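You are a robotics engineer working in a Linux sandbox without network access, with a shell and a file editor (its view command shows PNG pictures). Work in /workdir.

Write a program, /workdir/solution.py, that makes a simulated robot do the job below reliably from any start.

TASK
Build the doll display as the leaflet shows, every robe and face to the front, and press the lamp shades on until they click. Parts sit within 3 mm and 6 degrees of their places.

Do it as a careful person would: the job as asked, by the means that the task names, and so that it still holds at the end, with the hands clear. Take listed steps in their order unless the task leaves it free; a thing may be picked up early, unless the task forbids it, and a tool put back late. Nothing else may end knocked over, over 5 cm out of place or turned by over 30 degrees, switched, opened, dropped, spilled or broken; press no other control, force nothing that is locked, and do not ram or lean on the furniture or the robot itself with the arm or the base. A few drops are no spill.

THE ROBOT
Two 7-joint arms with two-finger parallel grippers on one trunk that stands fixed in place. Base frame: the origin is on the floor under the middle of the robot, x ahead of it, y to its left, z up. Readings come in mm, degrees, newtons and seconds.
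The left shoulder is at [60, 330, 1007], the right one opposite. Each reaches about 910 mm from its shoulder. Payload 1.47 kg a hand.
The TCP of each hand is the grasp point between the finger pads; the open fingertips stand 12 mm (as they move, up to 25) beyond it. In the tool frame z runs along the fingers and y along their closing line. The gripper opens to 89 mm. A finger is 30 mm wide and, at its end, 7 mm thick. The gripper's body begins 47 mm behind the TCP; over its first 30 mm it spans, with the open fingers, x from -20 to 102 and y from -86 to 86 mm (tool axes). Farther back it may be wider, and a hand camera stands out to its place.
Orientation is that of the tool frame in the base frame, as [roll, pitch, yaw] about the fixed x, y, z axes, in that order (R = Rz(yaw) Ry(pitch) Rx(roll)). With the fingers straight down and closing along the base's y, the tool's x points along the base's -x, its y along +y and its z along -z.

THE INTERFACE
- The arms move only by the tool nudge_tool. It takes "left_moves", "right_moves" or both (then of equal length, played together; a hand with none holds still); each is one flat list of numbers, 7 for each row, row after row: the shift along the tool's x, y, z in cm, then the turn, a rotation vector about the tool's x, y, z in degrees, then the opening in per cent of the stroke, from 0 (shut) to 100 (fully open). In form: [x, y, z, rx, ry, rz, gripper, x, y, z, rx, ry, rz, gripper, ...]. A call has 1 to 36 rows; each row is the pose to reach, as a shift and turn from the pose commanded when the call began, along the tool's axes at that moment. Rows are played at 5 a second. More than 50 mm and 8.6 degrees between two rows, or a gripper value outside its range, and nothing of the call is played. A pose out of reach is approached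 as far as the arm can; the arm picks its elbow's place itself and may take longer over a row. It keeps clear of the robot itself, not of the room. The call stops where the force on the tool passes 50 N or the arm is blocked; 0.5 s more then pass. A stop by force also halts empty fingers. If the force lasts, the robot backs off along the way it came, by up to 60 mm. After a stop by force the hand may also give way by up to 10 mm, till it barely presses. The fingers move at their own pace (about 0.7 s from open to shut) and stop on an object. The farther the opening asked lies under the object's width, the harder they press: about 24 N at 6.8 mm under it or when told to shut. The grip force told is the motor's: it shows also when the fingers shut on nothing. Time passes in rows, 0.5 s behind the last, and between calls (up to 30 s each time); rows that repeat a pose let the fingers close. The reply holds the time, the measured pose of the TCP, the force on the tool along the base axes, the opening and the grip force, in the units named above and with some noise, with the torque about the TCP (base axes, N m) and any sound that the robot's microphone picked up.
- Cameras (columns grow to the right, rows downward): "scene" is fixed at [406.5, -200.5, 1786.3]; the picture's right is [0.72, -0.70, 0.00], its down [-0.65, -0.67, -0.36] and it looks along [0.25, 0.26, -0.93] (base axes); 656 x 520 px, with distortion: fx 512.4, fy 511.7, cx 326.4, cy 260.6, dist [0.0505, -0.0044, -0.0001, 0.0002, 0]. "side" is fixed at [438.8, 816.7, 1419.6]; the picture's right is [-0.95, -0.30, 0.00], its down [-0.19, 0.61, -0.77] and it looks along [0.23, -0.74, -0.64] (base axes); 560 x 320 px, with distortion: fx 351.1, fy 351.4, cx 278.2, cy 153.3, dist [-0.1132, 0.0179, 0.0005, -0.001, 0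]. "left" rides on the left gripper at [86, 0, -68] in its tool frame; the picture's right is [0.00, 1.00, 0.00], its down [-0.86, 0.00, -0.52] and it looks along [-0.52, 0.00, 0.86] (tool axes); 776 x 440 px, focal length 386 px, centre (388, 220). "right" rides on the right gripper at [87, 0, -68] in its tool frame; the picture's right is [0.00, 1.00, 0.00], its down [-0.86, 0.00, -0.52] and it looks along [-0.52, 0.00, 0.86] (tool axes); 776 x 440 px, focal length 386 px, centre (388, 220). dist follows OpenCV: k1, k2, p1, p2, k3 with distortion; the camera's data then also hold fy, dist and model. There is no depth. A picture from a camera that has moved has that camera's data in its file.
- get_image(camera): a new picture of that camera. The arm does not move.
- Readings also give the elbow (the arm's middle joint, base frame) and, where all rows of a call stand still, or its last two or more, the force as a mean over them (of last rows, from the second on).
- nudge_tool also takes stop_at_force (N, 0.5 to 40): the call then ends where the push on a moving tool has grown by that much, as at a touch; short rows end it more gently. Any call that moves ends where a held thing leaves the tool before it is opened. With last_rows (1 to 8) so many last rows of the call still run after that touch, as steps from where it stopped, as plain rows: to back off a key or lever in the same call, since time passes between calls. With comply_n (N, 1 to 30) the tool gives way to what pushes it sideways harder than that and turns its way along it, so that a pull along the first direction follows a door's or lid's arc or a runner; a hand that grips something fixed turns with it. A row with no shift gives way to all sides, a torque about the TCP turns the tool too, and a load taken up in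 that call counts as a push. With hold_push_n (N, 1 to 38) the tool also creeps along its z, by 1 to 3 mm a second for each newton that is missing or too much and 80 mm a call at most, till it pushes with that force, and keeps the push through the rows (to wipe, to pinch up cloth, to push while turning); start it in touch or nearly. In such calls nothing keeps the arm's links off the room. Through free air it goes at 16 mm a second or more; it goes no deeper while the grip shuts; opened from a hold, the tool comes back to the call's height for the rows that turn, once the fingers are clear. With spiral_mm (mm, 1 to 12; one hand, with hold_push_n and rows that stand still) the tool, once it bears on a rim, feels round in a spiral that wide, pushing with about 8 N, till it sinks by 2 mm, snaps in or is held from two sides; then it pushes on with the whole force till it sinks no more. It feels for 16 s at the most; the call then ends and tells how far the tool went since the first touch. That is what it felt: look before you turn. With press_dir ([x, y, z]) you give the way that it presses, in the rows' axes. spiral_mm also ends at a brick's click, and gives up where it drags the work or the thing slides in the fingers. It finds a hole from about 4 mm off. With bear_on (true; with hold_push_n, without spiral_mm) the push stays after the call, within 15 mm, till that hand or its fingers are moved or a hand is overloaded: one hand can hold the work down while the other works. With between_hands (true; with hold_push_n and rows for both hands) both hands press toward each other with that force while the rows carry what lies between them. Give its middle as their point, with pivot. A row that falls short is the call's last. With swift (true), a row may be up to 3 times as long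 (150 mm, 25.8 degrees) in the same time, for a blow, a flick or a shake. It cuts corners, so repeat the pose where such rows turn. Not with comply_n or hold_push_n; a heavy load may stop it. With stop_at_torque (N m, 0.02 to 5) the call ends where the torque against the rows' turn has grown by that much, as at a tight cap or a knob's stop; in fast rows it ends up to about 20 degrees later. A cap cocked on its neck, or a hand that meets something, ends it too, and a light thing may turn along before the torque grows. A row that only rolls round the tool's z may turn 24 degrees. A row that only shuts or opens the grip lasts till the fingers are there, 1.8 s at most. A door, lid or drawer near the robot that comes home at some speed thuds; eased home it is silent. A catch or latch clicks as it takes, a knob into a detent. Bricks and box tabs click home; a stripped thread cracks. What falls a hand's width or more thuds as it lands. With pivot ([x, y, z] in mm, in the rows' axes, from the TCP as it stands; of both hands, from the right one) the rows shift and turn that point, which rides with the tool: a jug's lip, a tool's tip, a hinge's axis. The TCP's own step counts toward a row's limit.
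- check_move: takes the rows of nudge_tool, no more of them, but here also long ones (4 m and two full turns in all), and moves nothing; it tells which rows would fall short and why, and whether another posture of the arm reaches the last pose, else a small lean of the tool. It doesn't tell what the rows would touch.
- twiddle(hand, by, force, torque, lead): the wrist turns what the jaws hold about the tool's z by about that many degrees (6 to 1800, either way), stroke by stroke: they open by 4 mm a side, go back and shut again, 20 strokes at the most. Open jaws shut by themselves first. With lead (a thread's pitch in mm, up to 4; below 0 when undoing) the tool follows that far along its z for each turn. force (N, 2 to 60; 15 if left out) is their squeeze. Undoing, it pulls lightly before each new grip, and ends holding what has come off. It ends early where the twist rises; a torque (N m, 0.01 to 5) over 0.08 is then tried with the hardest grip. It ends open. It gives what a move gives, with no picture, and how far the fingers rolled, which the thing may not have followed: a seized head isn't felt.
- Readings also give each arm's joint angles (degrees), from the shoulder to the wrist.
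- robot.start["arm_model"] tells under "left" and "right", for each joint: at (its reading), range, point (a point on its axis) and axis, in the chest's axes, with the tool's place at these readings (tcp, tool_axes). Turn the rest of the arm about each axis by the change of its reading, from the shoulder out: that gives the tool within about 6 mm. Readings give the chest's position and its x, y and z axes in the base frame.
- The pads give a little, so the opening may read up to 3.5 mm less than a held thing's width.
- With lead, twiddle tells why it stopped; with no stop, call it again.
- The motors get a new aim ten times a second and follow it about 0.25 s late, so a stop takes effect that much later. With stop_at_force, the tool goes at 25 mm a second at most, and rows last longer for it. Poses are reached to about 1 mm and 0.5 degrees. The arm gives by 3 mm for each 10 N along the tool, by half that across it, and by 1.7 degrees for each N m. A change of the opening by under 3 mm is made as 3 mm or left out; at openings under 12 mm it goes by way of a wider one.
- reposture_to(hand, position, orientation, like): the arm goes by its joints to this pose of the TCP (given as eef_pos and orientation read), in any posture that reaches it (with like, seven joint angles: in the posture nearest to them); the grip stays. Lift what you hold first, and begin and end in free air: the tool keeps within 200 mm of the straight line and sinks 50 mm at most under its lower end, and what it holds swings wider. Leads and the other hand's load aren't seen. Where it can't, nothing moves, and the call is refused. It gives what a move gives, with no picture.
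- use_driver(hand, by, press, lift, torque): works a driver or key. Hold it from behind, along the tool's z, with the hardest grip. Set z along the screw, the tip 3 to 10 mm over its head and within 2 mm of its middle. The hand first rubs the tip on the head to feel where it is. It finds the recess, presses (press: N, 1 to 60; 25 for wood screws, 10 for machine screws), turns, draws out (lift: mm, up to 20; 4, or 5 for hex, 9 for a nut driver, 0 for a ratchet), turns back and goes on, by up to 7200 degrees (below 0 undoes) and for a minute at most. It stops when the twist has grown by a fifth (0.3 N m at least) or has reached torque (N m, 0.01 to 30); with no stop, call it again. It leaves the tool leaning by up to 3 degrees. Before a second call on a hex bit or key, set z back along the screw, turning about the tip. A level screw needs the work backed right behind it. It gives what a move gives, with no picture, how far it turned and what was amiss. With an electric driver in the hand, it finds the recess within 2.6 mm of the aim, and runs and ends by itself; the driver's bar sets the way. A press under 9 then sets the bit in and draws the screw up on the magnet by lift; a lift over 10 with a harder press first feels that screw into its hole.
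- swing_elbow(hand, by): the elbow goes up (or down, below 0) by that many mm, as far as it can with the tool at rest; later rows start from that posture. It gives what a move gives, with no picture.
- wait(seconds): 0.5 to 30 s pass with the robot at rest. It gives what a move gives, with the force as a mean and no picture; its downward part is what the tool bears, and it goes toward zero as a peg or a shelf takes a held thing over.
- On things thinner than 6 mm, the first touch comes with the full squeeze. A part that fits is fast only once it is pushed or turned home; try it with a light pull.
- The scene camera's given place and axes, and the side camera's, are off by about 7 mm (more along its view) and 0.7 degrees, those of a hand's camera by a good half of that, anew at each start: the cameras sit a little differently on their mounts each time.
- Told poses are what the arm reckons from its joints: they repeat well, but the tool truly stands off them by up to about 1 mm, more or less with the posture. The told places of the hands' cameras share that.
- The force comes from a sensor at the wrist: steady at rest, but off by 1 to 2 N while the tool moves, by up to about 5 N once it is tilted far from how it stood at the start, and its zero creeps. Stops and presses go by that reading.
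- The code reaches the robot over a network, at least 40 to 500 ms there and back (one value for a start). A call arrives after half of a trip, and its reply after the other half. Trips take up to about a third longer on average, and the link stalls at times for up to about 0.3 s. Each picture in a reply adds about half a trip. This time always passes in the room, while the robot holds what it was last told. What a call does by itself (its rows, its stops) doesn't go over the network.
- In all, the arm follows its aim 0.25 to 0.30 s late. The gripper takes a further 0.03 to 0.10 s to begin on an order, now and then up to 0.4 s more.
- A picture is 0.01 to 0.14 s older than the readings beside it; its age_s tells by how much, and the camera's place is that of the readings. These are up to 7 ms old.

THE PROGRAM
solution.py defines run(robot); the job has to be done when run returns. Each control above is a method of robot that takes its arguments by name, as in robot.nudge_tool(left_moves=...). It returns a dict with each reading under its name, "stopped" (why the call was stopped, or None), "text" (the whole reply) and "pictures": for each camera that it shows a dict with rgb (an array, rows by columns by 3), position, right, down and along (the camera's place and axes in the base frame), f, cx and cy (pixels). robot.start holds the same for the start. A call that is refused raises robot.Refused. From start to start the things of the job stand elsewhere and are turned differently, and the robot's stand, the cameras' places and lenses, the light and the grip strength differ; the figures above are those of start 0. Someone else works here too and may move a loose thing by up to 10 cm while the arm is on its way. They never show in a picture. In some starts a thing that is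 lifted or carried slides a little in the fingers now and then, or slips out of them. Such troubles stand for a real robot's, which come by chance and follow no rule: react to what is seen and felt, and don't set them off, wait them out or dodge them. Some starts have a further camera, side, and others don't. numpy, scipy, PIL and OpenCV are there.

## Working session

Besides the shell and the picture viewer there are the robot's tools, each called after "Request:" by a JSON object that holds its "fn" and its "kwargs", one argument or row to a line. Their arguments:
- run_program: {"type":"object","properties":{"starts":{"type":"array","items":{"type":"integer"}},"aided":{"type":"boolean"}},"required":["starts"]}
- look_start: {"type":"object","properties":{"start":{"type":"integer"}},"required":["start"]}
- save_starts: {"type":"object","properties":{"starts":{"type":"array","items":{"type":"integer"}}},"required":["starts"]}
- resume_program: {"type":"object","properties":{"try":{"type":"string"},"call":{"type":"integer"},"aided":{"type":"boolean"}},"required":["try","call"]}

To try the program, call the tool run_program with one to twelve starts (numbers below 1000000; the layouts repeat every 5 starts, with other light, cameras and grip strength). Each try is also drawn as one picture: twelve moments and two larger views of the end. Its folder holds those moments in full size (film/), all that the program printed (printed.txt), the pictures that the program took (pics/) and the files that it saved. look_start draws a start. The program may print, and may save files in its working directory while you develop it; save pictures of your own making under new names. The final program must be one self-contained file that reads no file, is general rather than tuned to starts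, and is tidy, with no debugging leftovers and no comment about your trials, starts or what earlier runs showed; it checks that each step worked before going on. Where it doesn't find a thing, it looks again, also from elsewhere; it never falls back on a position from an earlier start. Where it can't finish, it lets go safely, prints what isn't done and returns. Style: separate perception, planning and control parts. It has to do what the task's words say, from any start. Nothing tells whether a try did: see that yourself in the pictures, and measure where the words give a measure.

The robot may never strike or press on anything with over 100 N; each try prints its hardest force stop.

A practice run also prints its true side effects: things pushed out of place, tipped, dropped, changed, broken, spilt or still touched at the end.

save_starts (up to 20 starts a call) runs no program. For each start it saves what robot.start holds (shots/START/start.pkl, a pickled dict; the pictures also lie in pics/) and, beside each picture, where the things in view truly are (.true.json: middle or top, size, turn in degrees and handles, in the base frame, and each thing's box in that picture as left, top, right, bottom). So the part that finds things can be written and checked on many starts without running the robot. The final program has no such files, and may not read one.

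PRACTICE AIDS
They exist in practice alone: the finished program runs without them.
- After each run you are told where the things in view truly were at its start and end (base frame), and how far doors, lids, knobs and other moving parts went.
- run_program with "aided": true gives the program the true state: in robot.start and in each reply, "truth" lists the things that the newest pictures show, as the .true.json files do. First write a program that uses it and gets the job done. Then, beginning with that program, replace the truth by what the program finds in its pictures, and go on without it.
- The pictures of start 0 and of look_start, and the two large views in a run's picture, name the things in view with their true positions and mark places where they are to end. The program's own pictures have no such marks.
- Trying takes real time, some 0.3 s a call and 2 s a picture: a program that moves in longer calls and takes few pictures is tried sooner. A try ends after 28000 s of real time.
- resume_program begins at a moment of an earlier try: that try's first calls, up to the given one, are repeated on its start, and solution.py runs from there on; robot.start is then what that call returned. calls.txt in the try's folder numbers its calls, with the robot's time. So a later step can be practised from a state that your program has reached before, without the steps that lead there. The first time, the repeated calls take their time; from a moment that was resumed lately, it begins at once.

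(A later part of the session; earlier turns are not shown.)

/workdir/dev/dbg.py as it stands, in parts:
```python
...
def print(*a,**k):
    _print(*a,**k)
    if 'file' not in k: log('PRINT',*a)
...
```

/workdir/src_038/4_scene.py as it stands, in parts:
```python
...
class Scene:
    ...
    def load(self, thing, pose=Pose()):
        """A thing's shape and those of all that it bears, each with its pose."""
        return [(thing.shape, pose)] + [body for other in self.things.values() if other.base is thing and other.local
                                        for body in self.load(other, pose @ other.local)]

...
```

```bash
cd /workdir && cat src/4_scene.py
```

```text
def located(base, local):
    """The pose in the room of one that is given relative to a base."""
    return local if base is None else base.pose @ local


class Thing:
    """A thing in the room. Its pose is kept relative to its base: a thing that bears it, an arm, or None for the floor."""

    def __init__(self, name, kind, holder=None, support=None, seat=None):
        self.name, self.kind, self.shape = name, kind, kind.shape
        self.holder, self.support, self.seat = holder, support, seat
        self.base, self.local, self.seated, self.clicked = None, None, False, False
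        self.origin = None  # the base and the pose on it from which it was last lifted
        self.missed = None  # where it should have been, while it hasn't been seen again from close by

    @property
    def known(self):
        return self.local is not None and (not isinstance(self.base, Thing) or self.base.known)

    @property
    def held(self):
        return self.base is not None and not isinstance(self.base, Thing)

    @property
    def pose(self):
        return located(self.base, self.local)

    @property
    def source(self):
        """Its pose where it last rested."""
        return located(*self.origin) if self.held else self.pose

    @property
    def middle(self):
        return self.pose(self.shape.centre)

    @property
    def top(self):
        return self.pose(self.shape.points)[:, 2].max()

    @property
    def root(self):
        return self.base.root if isinstance(self.base, Thing) else self

    @property
    def home(self):
        """Where the leaflet wants it. It faces halfway between its support's front and the display's."""
        base, front = self.support.pose, self.support.root.pose.yaw
        return Pose.upright(base(self.seat), front + wrap(base.yaw - front) / 2 * (self.support.kind.symmetry == 1))

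    @property
    def turn(self):
        """How far it is turned from the leaflet's way."""
        return 0 if self.kind.symmetry == SPINS else wrap(self.pose.yaw - self.home.yaw, 360 / self.kind.symmetry)

    @property
    def entered(self):
        """Whether it sticks in its seat, all the way or not."""
        if not (self.known and self.support and self.base is self.support):
            return False
        off = self.local.p - self.seat
        return np.hypot(*off[:2]) < 3 and off[2] < self.kind.entry - 3 and self.pose.tilt < 10

    @property
    def done(self):
        fast = self.clicked or self.kind is not SHADE
        return self.entered and self.seated and fast and abs(self.turn) < 3 and self.pose.tilt < UPRIGHT

    def put(self, pose, base):
        self.base, self.local, self.seated = base, pose if base is None else base.pose.inverse() @ pose, False

    def miss(self):
        """Notes that it isn't where it should be, or no longer in the fingers."""
        self.put(self.pose, None if self.held else self.base)
        self.missed = self.middle if self.missed is None else self.missed

    def seat_near(self, pose):
        """The nearest place at which it could stand properly on its base."""
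        if self.base is None:
            return np.array([*pose.p[:2], TABLE])
        seats = [self.seat] if self.base is self.support else [hole.p for hole in self.base.kind.holes]
        return min(self.base.pose(seats), key=lambda seat: np.linalg.norm(seat - pose.p))

    def seen_at(self, pose):
        """Takes a measured pose. If it stands properly its height is known, and what bears it must have moved along."""
        self.put(pose, self.base)
        if self.held or pose.tilt > 3 + self.kind.play:
            return
        off = pose.p - self.seat_near(pose)
        if abs(off[2]) > 3.5 or np.hypot(*off[:2]) > 8:
            return
        tip = np.clip(-np.degrees(pose.R[2, 0]), -self.kind.play, self.kind.play)
        pose = Pose(pose.p, rotation('ZY', pose.yaw, tip))
        if self.base:
            period = 360 / self.kind.symmetry
            turn = wrap(pose.yaw - self.base.pose.yaw, period)
            if self.base is self.support:
                pose = pose @ Pose.upright((0, 0, 0), self.base.pose.yaw + turn - pose.yaw)
            root = self.root
            root.local = root.local.shifted(off * (1, 1, 0)).turned(turn * (self.kind is STEP) * UP, pose.p)
        self.put(pose.shifted(-off[2] * UP), self.base)
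        self.seated = True

    def rests_on(self, other):
        return isinstance(self.base, Thing) and (self.base is other or self.base.rests_on(other))


class Scene:
    """Where the things are, as far as the pictures have shown."""
    # The share of its edges that a thing has to show: where it is expected, elsewhere, and to end a search.
    FAIR, GOOD, SURE = 0.5, 0.6, 0.7

    def __init__(self):
        self.things = {name: Thing(name, kind) for name, kind in FIXTURES.items()}
        holes = {name: iter(kind.holes) for name, kind in FIXTURES.items()}
        for name, kind, holder, support, seat in LEAFLET:
            thing = self.things[name] = Thing(name, kind, self.things.get(holder), self.things[support], seat)
            if holder:
                thing.base, thing.local = thing.holder, next(holes[holder])
        self.dais, self.parts = self.things['dais'], [self.things[name] for name, *_ in LEAFLET]

    def bodies(self, without=None, bearing=True):
        """The shapes and poses of the known things at rest, less one of them and, unless bearing, what it bears."""
        return [(thing.shape, thing.pose) for thing in self.things.values()
                if thing.known and not thing.root.held and thing is not without and (bearing or not thing.rests_on(without))]

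    def held_by(self, arm):
        return next((thing for thing in self.parts if thing.base is arm), None)

    def free_holes(self, thing):
        """The poses in a thing's holder at which no other thing stands."""
        taken = [other.pose.p for other in self.parts if other.known and other.base is thing.holder and other is not thing]
        holes = [thing.holder.pose @ hole for hole in thing.holder.kind.holes]
        return [hole for hole in holes if all(np.linalg.norm(p - hole.p) > 15 for p in taken)]

    def stack(self, thing):
        """A thing and all that it bears."""
        return [other for other in self.things.values() if other is thing or (other.known and other.rests_on(thing))]

    def load(self, thing, pose=Pose()):
        """A thing's shape and those of all that it bears, each with its pose."""
        return [(thing.shape, pose)] + [body for other in self.things.values() if other.base is thing and other.local
                                        for body in self.load(other, pose @ other.local)]

    @staticmethod
    def best_views(shape, pose, views, count=4):
        """The nearest views that have a shape at this pose in sight, all from the same hand."""
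        middle = pose(shape.centre)
        views = [view for view in views if view.shows(middle, -0.7 * shape.radius if shape.radius > 45 else 5)]
        views.sort(key=lambda view: np.linalg.norm(view.camera.p - middle))
        mount = max((view.mount for view in views), key=[view.mount for view in views[:count]].count, default=None)
        return [view for view in views if view.mount is mount][:count]

    def fit(self, thing, shape, guess, views, reach=3., rise=1., lean=0.05, method=Fit):
        """A pose near a guess: within about reach sideways, rise upward and lean in degrees."""
        turn = min(10., np.degrees(reach / shape.radius))
        if guess.tilt > 8:
            return method(shape, guess, views, [reach] * 3 + [turn, turn, 3 * turn], self.bodies(thing), guess.R)
        slack = [reach, reach, rise, lean, max(lean, thing.kind.play), turn]
        return method(shape, guess, views, slack, self.bodies(thing), guess.R, (0, 0, 0))

    def accept(self, thing, fit, least=FAIR):
        shown = fit.score > least and fit.count >= 20
        if shown:
            thing.seen_at(fit.pose)
        return shown

    def track(self, thing, views, least=FAIR, **slack):
        """Corrects a thing's pose by the views; tells whether they show it there."""
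        return self.accept(thing, self.fit(thing, thing.shape, thing.pose, views, method=simplest_fit, **slack), least)

    def track_held(self, thing, view):
        """The same for a thing in the fingers. It may slide down in them, but it can't come nearer to the camera."""
        pivot = thing.pose.inverse()(view.tool.p + 8 * view.tool.R[:, 2]) * UP
        lean = 4 if thing.shape.radius < 45 else 1
        slack = [3, 1, 3, lean, 1.5 * lean, lean]
        before = thing.pose(pivot)
        shown = self.accept(thing, simplest_fit(thing.shape, thing.pose, [view], slack, (), view.tool.R, pivot))
        away = unit(before - view.camera.p)
        thing.put(thing.pose.shifted(max(0, (before - thing.pose(pivot)) @ away) * away), thing.base)
        return shown

    def respin(self, thing, views):
        """Finds out anew which way a small thing faces."""
        if thing.kind.symmetry < SPINS and thing.shape.radius < 45:
            thing.seen_at(best_spin(thing.shape, thing.pose, views, self.bodies(thing)))

    def merit(self, thing, shape, pose, reach, views):
        """How well the views agree with a shape near a guess (0 to 1; a leaning pose counts less), and the pose at which they do."""
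        views = self.best_views(shape, pose, views)
        if not views:
            return 0, pose
        pose = self.fit(thing, shape, pose, views, reach).pose
        if shape.marks and shape.radius < 45:
            pose = best_spin(shape, pose, views[:3], self.bodies(thing))
        fit = self.fit(thing, shape, pose, views, reach / 3)
        return fit.score * min(1., fit.count / 30) - 0.04 * (pose.tilt > 5), fit.pose

    def guesses(self, thing, shape, last, views):
        """Groups of (pose, base) at which a thing may be, each with how far it may be off; the likelier groups first."""
        if last:
            yield [last], 2.5
        if thing.holder and thing.holder.known:
            yield [(hole, thing.holder) for hole in self.free_holes(thing)] + [(thing.home, thing.support)] * bool(thing.origin), 2.5
        known, rough = self.bodies(thing), 4 + shape.radius / 15
        ground = Terrain(known if thing.support else [])
        variants = [Pose.upright((0, 0, 0), 180)] if thing.support is None else [Pose((0, y, 0)) for y in (-25, 25) if thing.kind is STEP]
        poses = [] if thing.holder else propose(shape, views, known, ground, False, thing.missed)
        yield [(pose @ variant, None) for pose in poses for variant in [Pose()] + variants], rough
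        if thing.support:
            yield [(pose, None) for pose in propose(shape, views, known, ground, True, thing.missed)], rough

    def find(self, thing, views):
        """Looks for a thing where it was, then all over the views; tells whether it was found."""
        load = self.load(thing)
        shape = assembly(load) if len(load) > 1 else thing.shape
        if thing.known and not self.best_views(shape, thing.pose, views):
            return False
        last, thing.local = (thing.pose, thing.base) if thing.known else None, None
        found = [(self.GOOD, None, None)]
        for group, reach in self.guesses(thing, shape, last, views):
            found += [(*self.merit(thing, shape, pose, reach, views), base) for pose, base in group]
            merit, pose, base = max(found, key=lambda entry: entry[0])
            if merit > self.SURE and thing.missed is None and pose.tilt < 8:
                break
        if pose:
            thing.base = base
            thing.seen_at(pose)
        elif last:
            thing.put(*last)
        return pose is not None

    def confirm(self, thing, views):
        """Tells whether a thing clearly still stands where it stood. Its pose changes no more than the views demand."""
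        views = self.best_views(thing.shape, thing.pose, views) if thing.seated else []
        if views:
            self.respin(thing, views[:3])
        return bool(views) and self.track(thing, views, self.SURE, reach=2.)

    def update(self, views):
        """Brings the things in sight up to date, but for the parts that are done."""
        for thing in self.things.values():
            if not (thing.root.held or thing.done or self.confirm(thing, views)):
                self.find(thing, views)
```

```bash
cd /workdir && awk '$2>640 && $2<1100' runs/039_start66/calls.txt | awk '{printf "%s:%s:%s ", $1,$2,substr($4,1,3)}' | fold -w 200 | head -40; ls runs/039_start66/pics | sed -n '1,10p;250,262p'
```

```text
461:640.9:nud 462:641.7:nud 463:641.7:get 464:641.9:che 465:643.7:nud 466:647.4:rep 467:647.5:che 468:649.1:nud 469:649.9:nud 470:650.0:get 471:650.1:che 472:650.2:che 473:651.8:nud 474:654.7:rep 475:
654.8:che 476:654.9:che 477:657.0:rep 478:657.1:che 479:658.3:nud 480:659.1:nud 481:659.1:get 482:675.9:che 483:678.9:nud 484:679.0:get 485:680.2:nud 486:682.0:nud 487:682.1:get 488:683.7:nud 489:685.
5:nud 490:687.0:nud 491:688.0:nud 492:689.2:nud 493:690.2:nud 494:692.2:rep 495:693.6:nud 496:693.7:get 497:695.8:rep 498:696.7:nud 499:696.7:get 500:699.5:rep 501:700.3:nud 502:700.4:get 503:702.1:re
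p 504:702.9:nud 505:702.9:get 506:703.1:che 507:706.3:nud 508:707.1:nud 509:707.2:get 510:710.3:rep 511:710.4:che 512:711.6:nud 513:712.4:nud 514:712.4:get 515:712.5:che 516:713.8:nud 517:716.6:rep 51
8:716.8:che 519:719.2:nud 520:720.0:nud 521:720.0:get 522:721.9:rep 523:722.7:nud 524:722.8:get 525:725.4:rep 526:726.2:nud 527:726.3:get 528:728.0:rep 529:728.8:nud 530:728.9:get 531:729.0:che 532:73
2.2:nud 533:733.0:nud 534:733.1:get 535:736.3:rep 536:736.4:che 537:737.6:nud 538:738.4:nud 539:738.4:get 540:738.6:che 541:739.8:nud 542:742.7:rep 543:745.3:rep 544:745.4:che 545:747.2:nud 546:748.0:
nud 547:748.1:get 548:748.2:che 549:750.1:nud 550:753.9:rep 551:754.0:che 552:755.8:nud 553:756.6:nud 554:756.6:get 555:756.8:che 556:756.9:che 557:758.5:nud 558:761.4:rep 559:761.5:che 560:761.6:che 
561:763.5:rep 562:763.6:che 563:764.8:nud 564:765.6:nud 565:765.6:get 566:782.0:che 567:785.2:nud 568:785.2:get 569:786.4:nud 570:788.2:nud 571:788.3:get 572:789.9:nud 573:791.8:nud 574:793.4:nud 575:
794.4:nud 576:795.6:nud 577:796.6:nud 578:796.7:che 579:801.7:nud 580:802.6:nud 581:802.6:get 582:804.1:rep 583:804.9:nud 584:805.0:get 585:806.6:rep 586:807.4:nud 587:807.5:get 588:807.6:che 589:810.
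5:nud 590:811.3:nud 591:811.3:get 592:813.5:rep 593:814.3:nud 594:814.3:get 595:818.9:rep 596:819.0:che 597:820.2:nud 598:821.0:nud 599:821.0:get 600:821.1:che 601:822.4:nud 602:825.8:rep 603:825.9:ch
e 604:827.9:nud 605:828.7:nud 606:828.8:get 607:828.9:che 608:830.9:nud 609:831.8:nud 610:831.8:get 611:833.5:rep 612:834.3:nud 613:834.3:get 614:834.5:che 615:837.3:nud 616:838.1:nud 617:838.2:get 61
8:840.3:rep 619:841.1:nud 620:841.1:get 621:845.7:rep 622:845.8:che 623:847.0:nud 624:847.8:nud 625:847.9:get 626:848.0:che 627:849.3:nud 628:852.7:rep 629:855.3:rep 630:855.4:che 631:857.2:nud 632:85
8.0:nud 633:858.1:get 634:858.2:che 635:860.0:nud 636:863.4:rep 637:863.5:che 638:865.1:nud 639:865.9:nud 640:866.0:get 641:866.1:che 642:866.2:che 643:867.8:nud 644:870.9:rep 645:870.9:che 646:871.0:
che 647:873.0:rep 648:873.0:che 649:874.3:nud 650:875.1:nud 651:875.1:get 652:894.2:che 653:897.2:nud 654:897.3:get 655:898.6:nud 656:900.5:nud 657:900.5:get 658:902.2:nud 659:904.0:nud 660:905.4:nud 
661:906.4:nud 662:907.6:nud 663:908.7:nud 664:911.1:rep 665:912.5:nud 666:912.6:get 667:912.7:che 668:914.8:nud 669:915.6:nud 670:915.6:get 671:917.5:rep 672:918.3:nud 673:918.4:get 674:918.5:che 675:
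920.9:nud 676:921.8:nud 677:921.8:get 678:924.1:rep 679:924.9:nud 680:925.0:get 681:929.1:rep 682:929.2:che 683:930.4:nud 684:931.2:nud 685:931.3:get 686:931.4:che 687:932.6:nud 688:935.7:rep 689:935.
8:che 690:937.8:nud 691:938.6:nud 692:938.7:get 693:938.9:che 694:940.9:nud 695:941.7:nud 696:941.7:get 697:943.5:rep 698:944.3:nud 699:944.4:get 700:944.5:che 701:946.9:nud 702:947.7:nud 703:947.8:ge
t 704:950.1:rep 705:950.9:nud 706:951.0:get 707:955.1:rep 708:955.2:che 709:956.4:nud 710:957.2:nud 711:957.3:get 712:957.5:che 713:958.7:nud 714:961.8:rep 715:964.3:rep 716:964.4:che 717:966.2:nud 71
8:967.0:nud 719:967.1:get 720:967.2:che 721:969.0:nud 722:972.9:rep 723:972.9:che 724:974.6:nud 725:975.4:nud 726:975.4:get 727:975.6:che 728:975.7:che 729:977.3:nud 730:980.2:rep 731:980.3:che 732:98
0.4:che 733:983.2:nud 734:984.0:nud 735:984.1:get 736:1003.3:che 737:1006.5:nud 738:1006.5:get 739:1007.8:nud 740:1009.6:nud 741:1009.6:get 742:1011.3:nud 743:1013.1:nud 744:1014.5:nud 745:1015.5:nud 
746:1016.8:nud 747:1017.8:nud 748:1020.0:rep 749:1021.5:nud 750:1021.5:get 751:1023.5:rep 752:1024.3:nud 753:1024.4:get 754:1027.0:rep 755:1027.8:nud 756:1027.9:get 757:1029.6:rep 758:1030.4:nud 759:1
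030.5:get 760:1030.6:che 761:1033.8:nud 762:1034.7:nud 763:1034.7:get 764:1037.8:rep 765:1037.9:che 766:1039.1:nud 767:1039.9:nud 768:1040.0:get 769:1040.1:che 770:1041.3:nud 771:1044.2:rep 772:1044.2
:che 773:1046.7:nud 774:1047.5:nud 775:1047.5:get 776:1049.4:rep 777:1050.2:nud 778:1050.3:get 779:1052.8:rep 780:1053.6:nud 781:1053.6:get 782:1055.3:rep 783:1056.1:nud 784:1056.2:get 785:1056.3:che 
786:1059.6:nud 787:1060.4:nud 788:1060.4:get 789:1063.7:rep 790:1063.8:che 791:1065.0:nud 792:1065.8:nud 793:1065.8:get 794:1066.0:che 795:1067.2:nud 796:1070.0:rep 797:1072.6:rep 798:1072.7:che 799:1
074.5:nud 800:1075.3:nud 801:1075.4:get 802:1075.5:che 803:1077.3:nud 804:1080.6:rep 805:1080.7:che 806:1082.3:nud 807:1083.1:nud 808:1083.2:get 809:1083.3:che 810:1083.4:che 811:1085.0:nud 812:1087.9
:rep 813:1088.0:che 814:1088.1:che 815:1091.1:nud 816:1092.0:nud 817:1092.0:get 000_left.json
000_left.png
000_right.json
000_right.png
000_scene.json
000_scene.png
000_side.json
000_side.png
005_left.json
005_left.png
1478_left.png
1482_left.json
1482_left.png
1485_left.json
1485_left.png
1490_left.json
1490_left.png
1493_left.json
1493_left.png
1498_left.json
1498_left.png
149_right.json
149_right.png
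```

View /workdir/runs/039_start66/film/11_2287s.png

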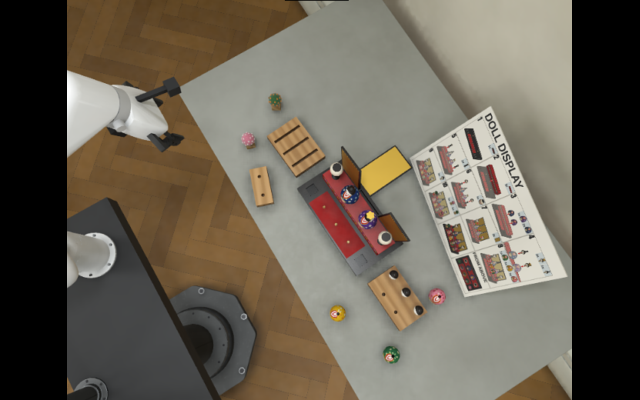

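```bash
cd /workdir && python3 - <<'P'
import cv2,numpy as np,json,glob
fs=[f for n in (484,487,568,571,654,657) for f in glob.glob('runs/039_start66/pics/%03d_*.png'%n)]
print(fs)
for f in fs: print(f,json.load(open(f[:-3]+'json'))['position'])
im=[cv2.resize(cv2.imread(f),None,fx=.75,fy=.75) for f in fs]
cv2.imwrite('/tmp/a.png',np.vstack([np.hstack(im[i:i+2]) for i in range(0,6,2)]))
P
```

```text
['runs/039_start66/pics/654_right.png']
runs/039_start66/pics/654_right.png [565.5, -346.6, 1142.2]Traceback (most recent call last):
  File "<stdin>", line 6, in <module>
    return _nx.concatenate(arrs, 1, dtype=dtype, casting=casting)
           ~~~~~~~~~~~~~~~^^^^^^^^^^^^^^^^^^^^^^^^^^^^^^^^^^^^^^^
ValueError: need at least one array to concatenate
```

View /tmp/a.png

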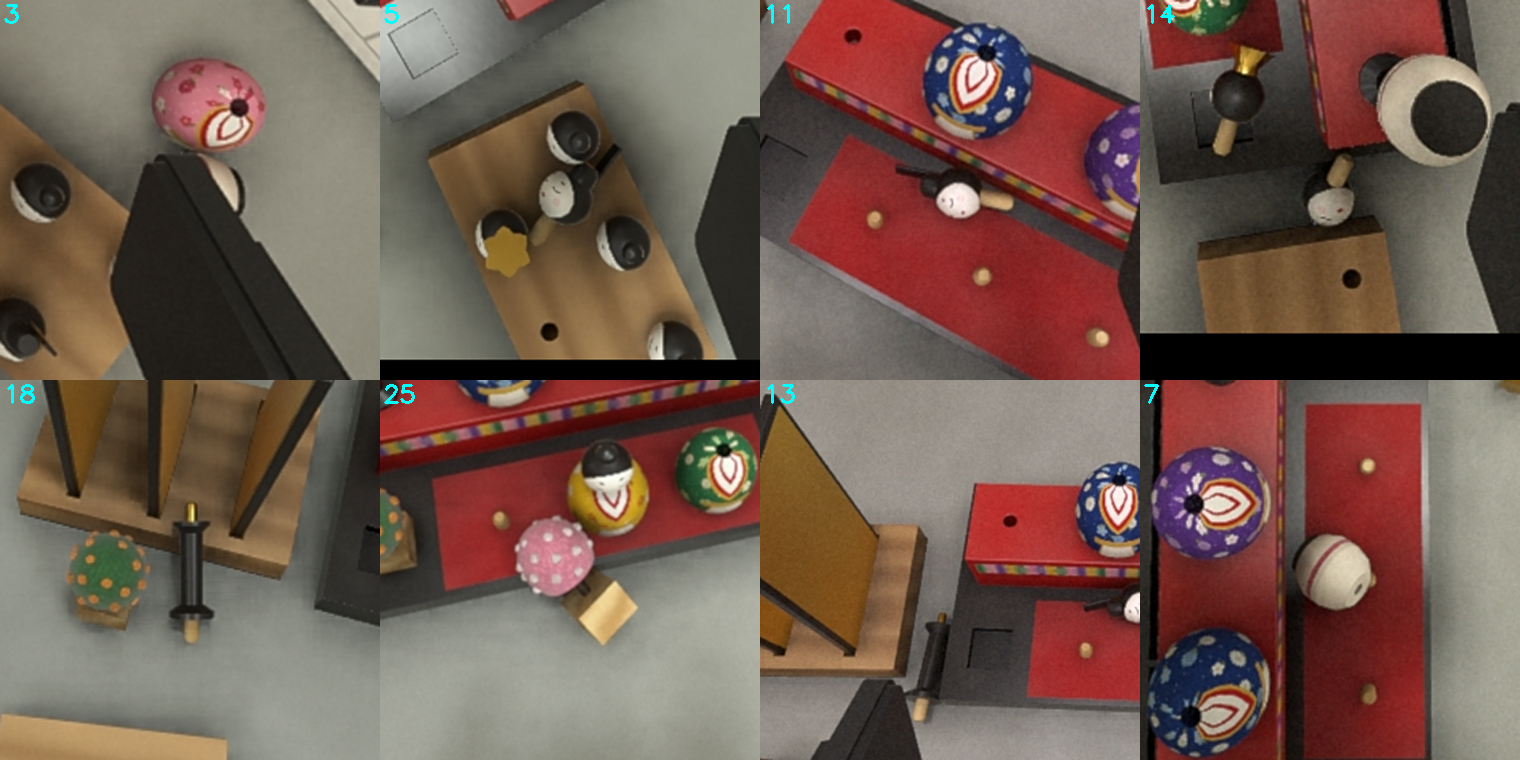

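```bash
cd /workdir && python3 - <<'P'
import cv2,numpy as np,json,glob,re
fs=sorted(glob.glob('runs/039_start66/pics/*_left.png')+glob.glob('runs/039_start66/pics/*_right.png'),key=lambda f:int(re.findall(r'(\d+)_\w+.png',f)[0]))
for f in fs:
    n=int(re.findall(r'(\d+)_\w+.png',f)[0])
    if 395<n<600: print(n,f[-9:-4],np.round(json.load(open(f[:-3]+'json'))['position']).astype(int),end=' | ')
P
```

```text
398 _left [ 707  305 1021] | 401 _left [ 801  139 1159] | 405 _left [ 840  142 1020] | 411 _left [ 840  142 1038] | 417 _left [ 802  141 1067] | 424 _left [ 809  141 1045] | 431 _left [ 710  274 1040] | 434 _left [ 709  274 1012] | 438 _left [ 711  260 1032] | 441 _left [ 782   50 1173] | 452 _left [ 592  399 1139] | 456 _left [ 667  362 1127] | 459 _left [ 484  302 1103] | 463 _left [ 561  149 1139] | 466 _left [ 708   62 1098] | 471 _left [ 588   85 1086] | 478 right [ 587 -394 1142] | 482 right [ 662 -358 1129] | 486 right [ 477 -300 1105] | 490 right [ 556 -145 1141] | 493 right [ 703  -63 1101] | 498 right [ 583  -80 1087] | 506 _left [675  48 983] | 513 _left [ 767  147 1032] | 525 _left [ 764   73 1080] | 528 _left [ 800   52 1213] | 531 _left [ 807   51 1183] | 541 _left [ 623  449 1138] | 544 _left [ 714  373 1127] | 547 _left [ 517  293 1104] | 550 _left [ 591  198 1139] | 554 _left [ 731  105 1098] | 559 _left [ 640   72 1087] | 566 right [ 620 -443 1142] | 569 right [ 712 -368 1129] | 573 right [ 513 -287 1104] | 576 right [ 588 -193 1142] | 580 right [ 725 -104 1101] | 585 right [ 636  -66 1087] | 593 _left [682  49 983] | 
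```

```bash
cd /workdir && python3 - <<'P'
import cv2,numpy as np,json,glob
fs=[f for n in (441,506,513,525,528,531) for f in glob.glob('runs/039_start66/pics/%03d_*.png'%n)]
im=[cv2.resize(cv2.imread(f),None,fx=.8,fy=.8) for f in fs]
cv2.imwrite('/tmp/a.png',np.vstack([np.hstack(im[i:i+2]) for i in range(0,6,2)]))
P
```

```text
(no output)
```

View /tmp/a.png

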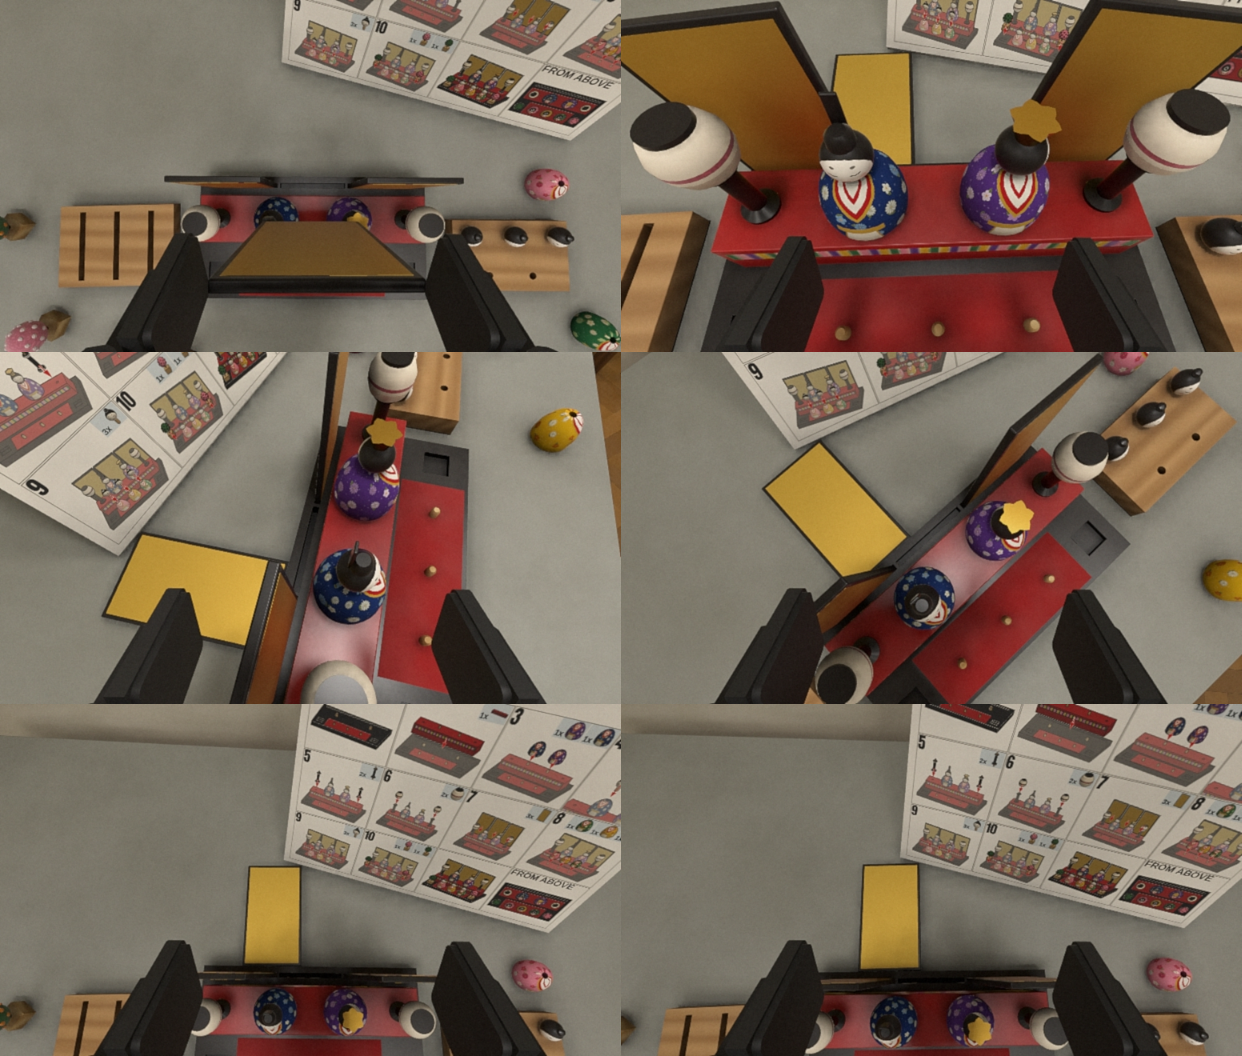

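```bash
cd /workdir && python3 - <<'P'
import cv2,numpy as np,json,glob
a=cv2.imread('runs/039_start66/pics/525_left.png')[90:290,160:380]
b=cv2.imread('runs/039_start66/pics/531_left.png')[170:370,220:440]
cv2.imwrite('/tmp/a.png',np.hstack([cv2.resize(x,None,fx=3.3,fy=3.3,interpolation=cv2.INTER_CUBIC) for x in (a,b)]))
P
```

```text
(no output)
```

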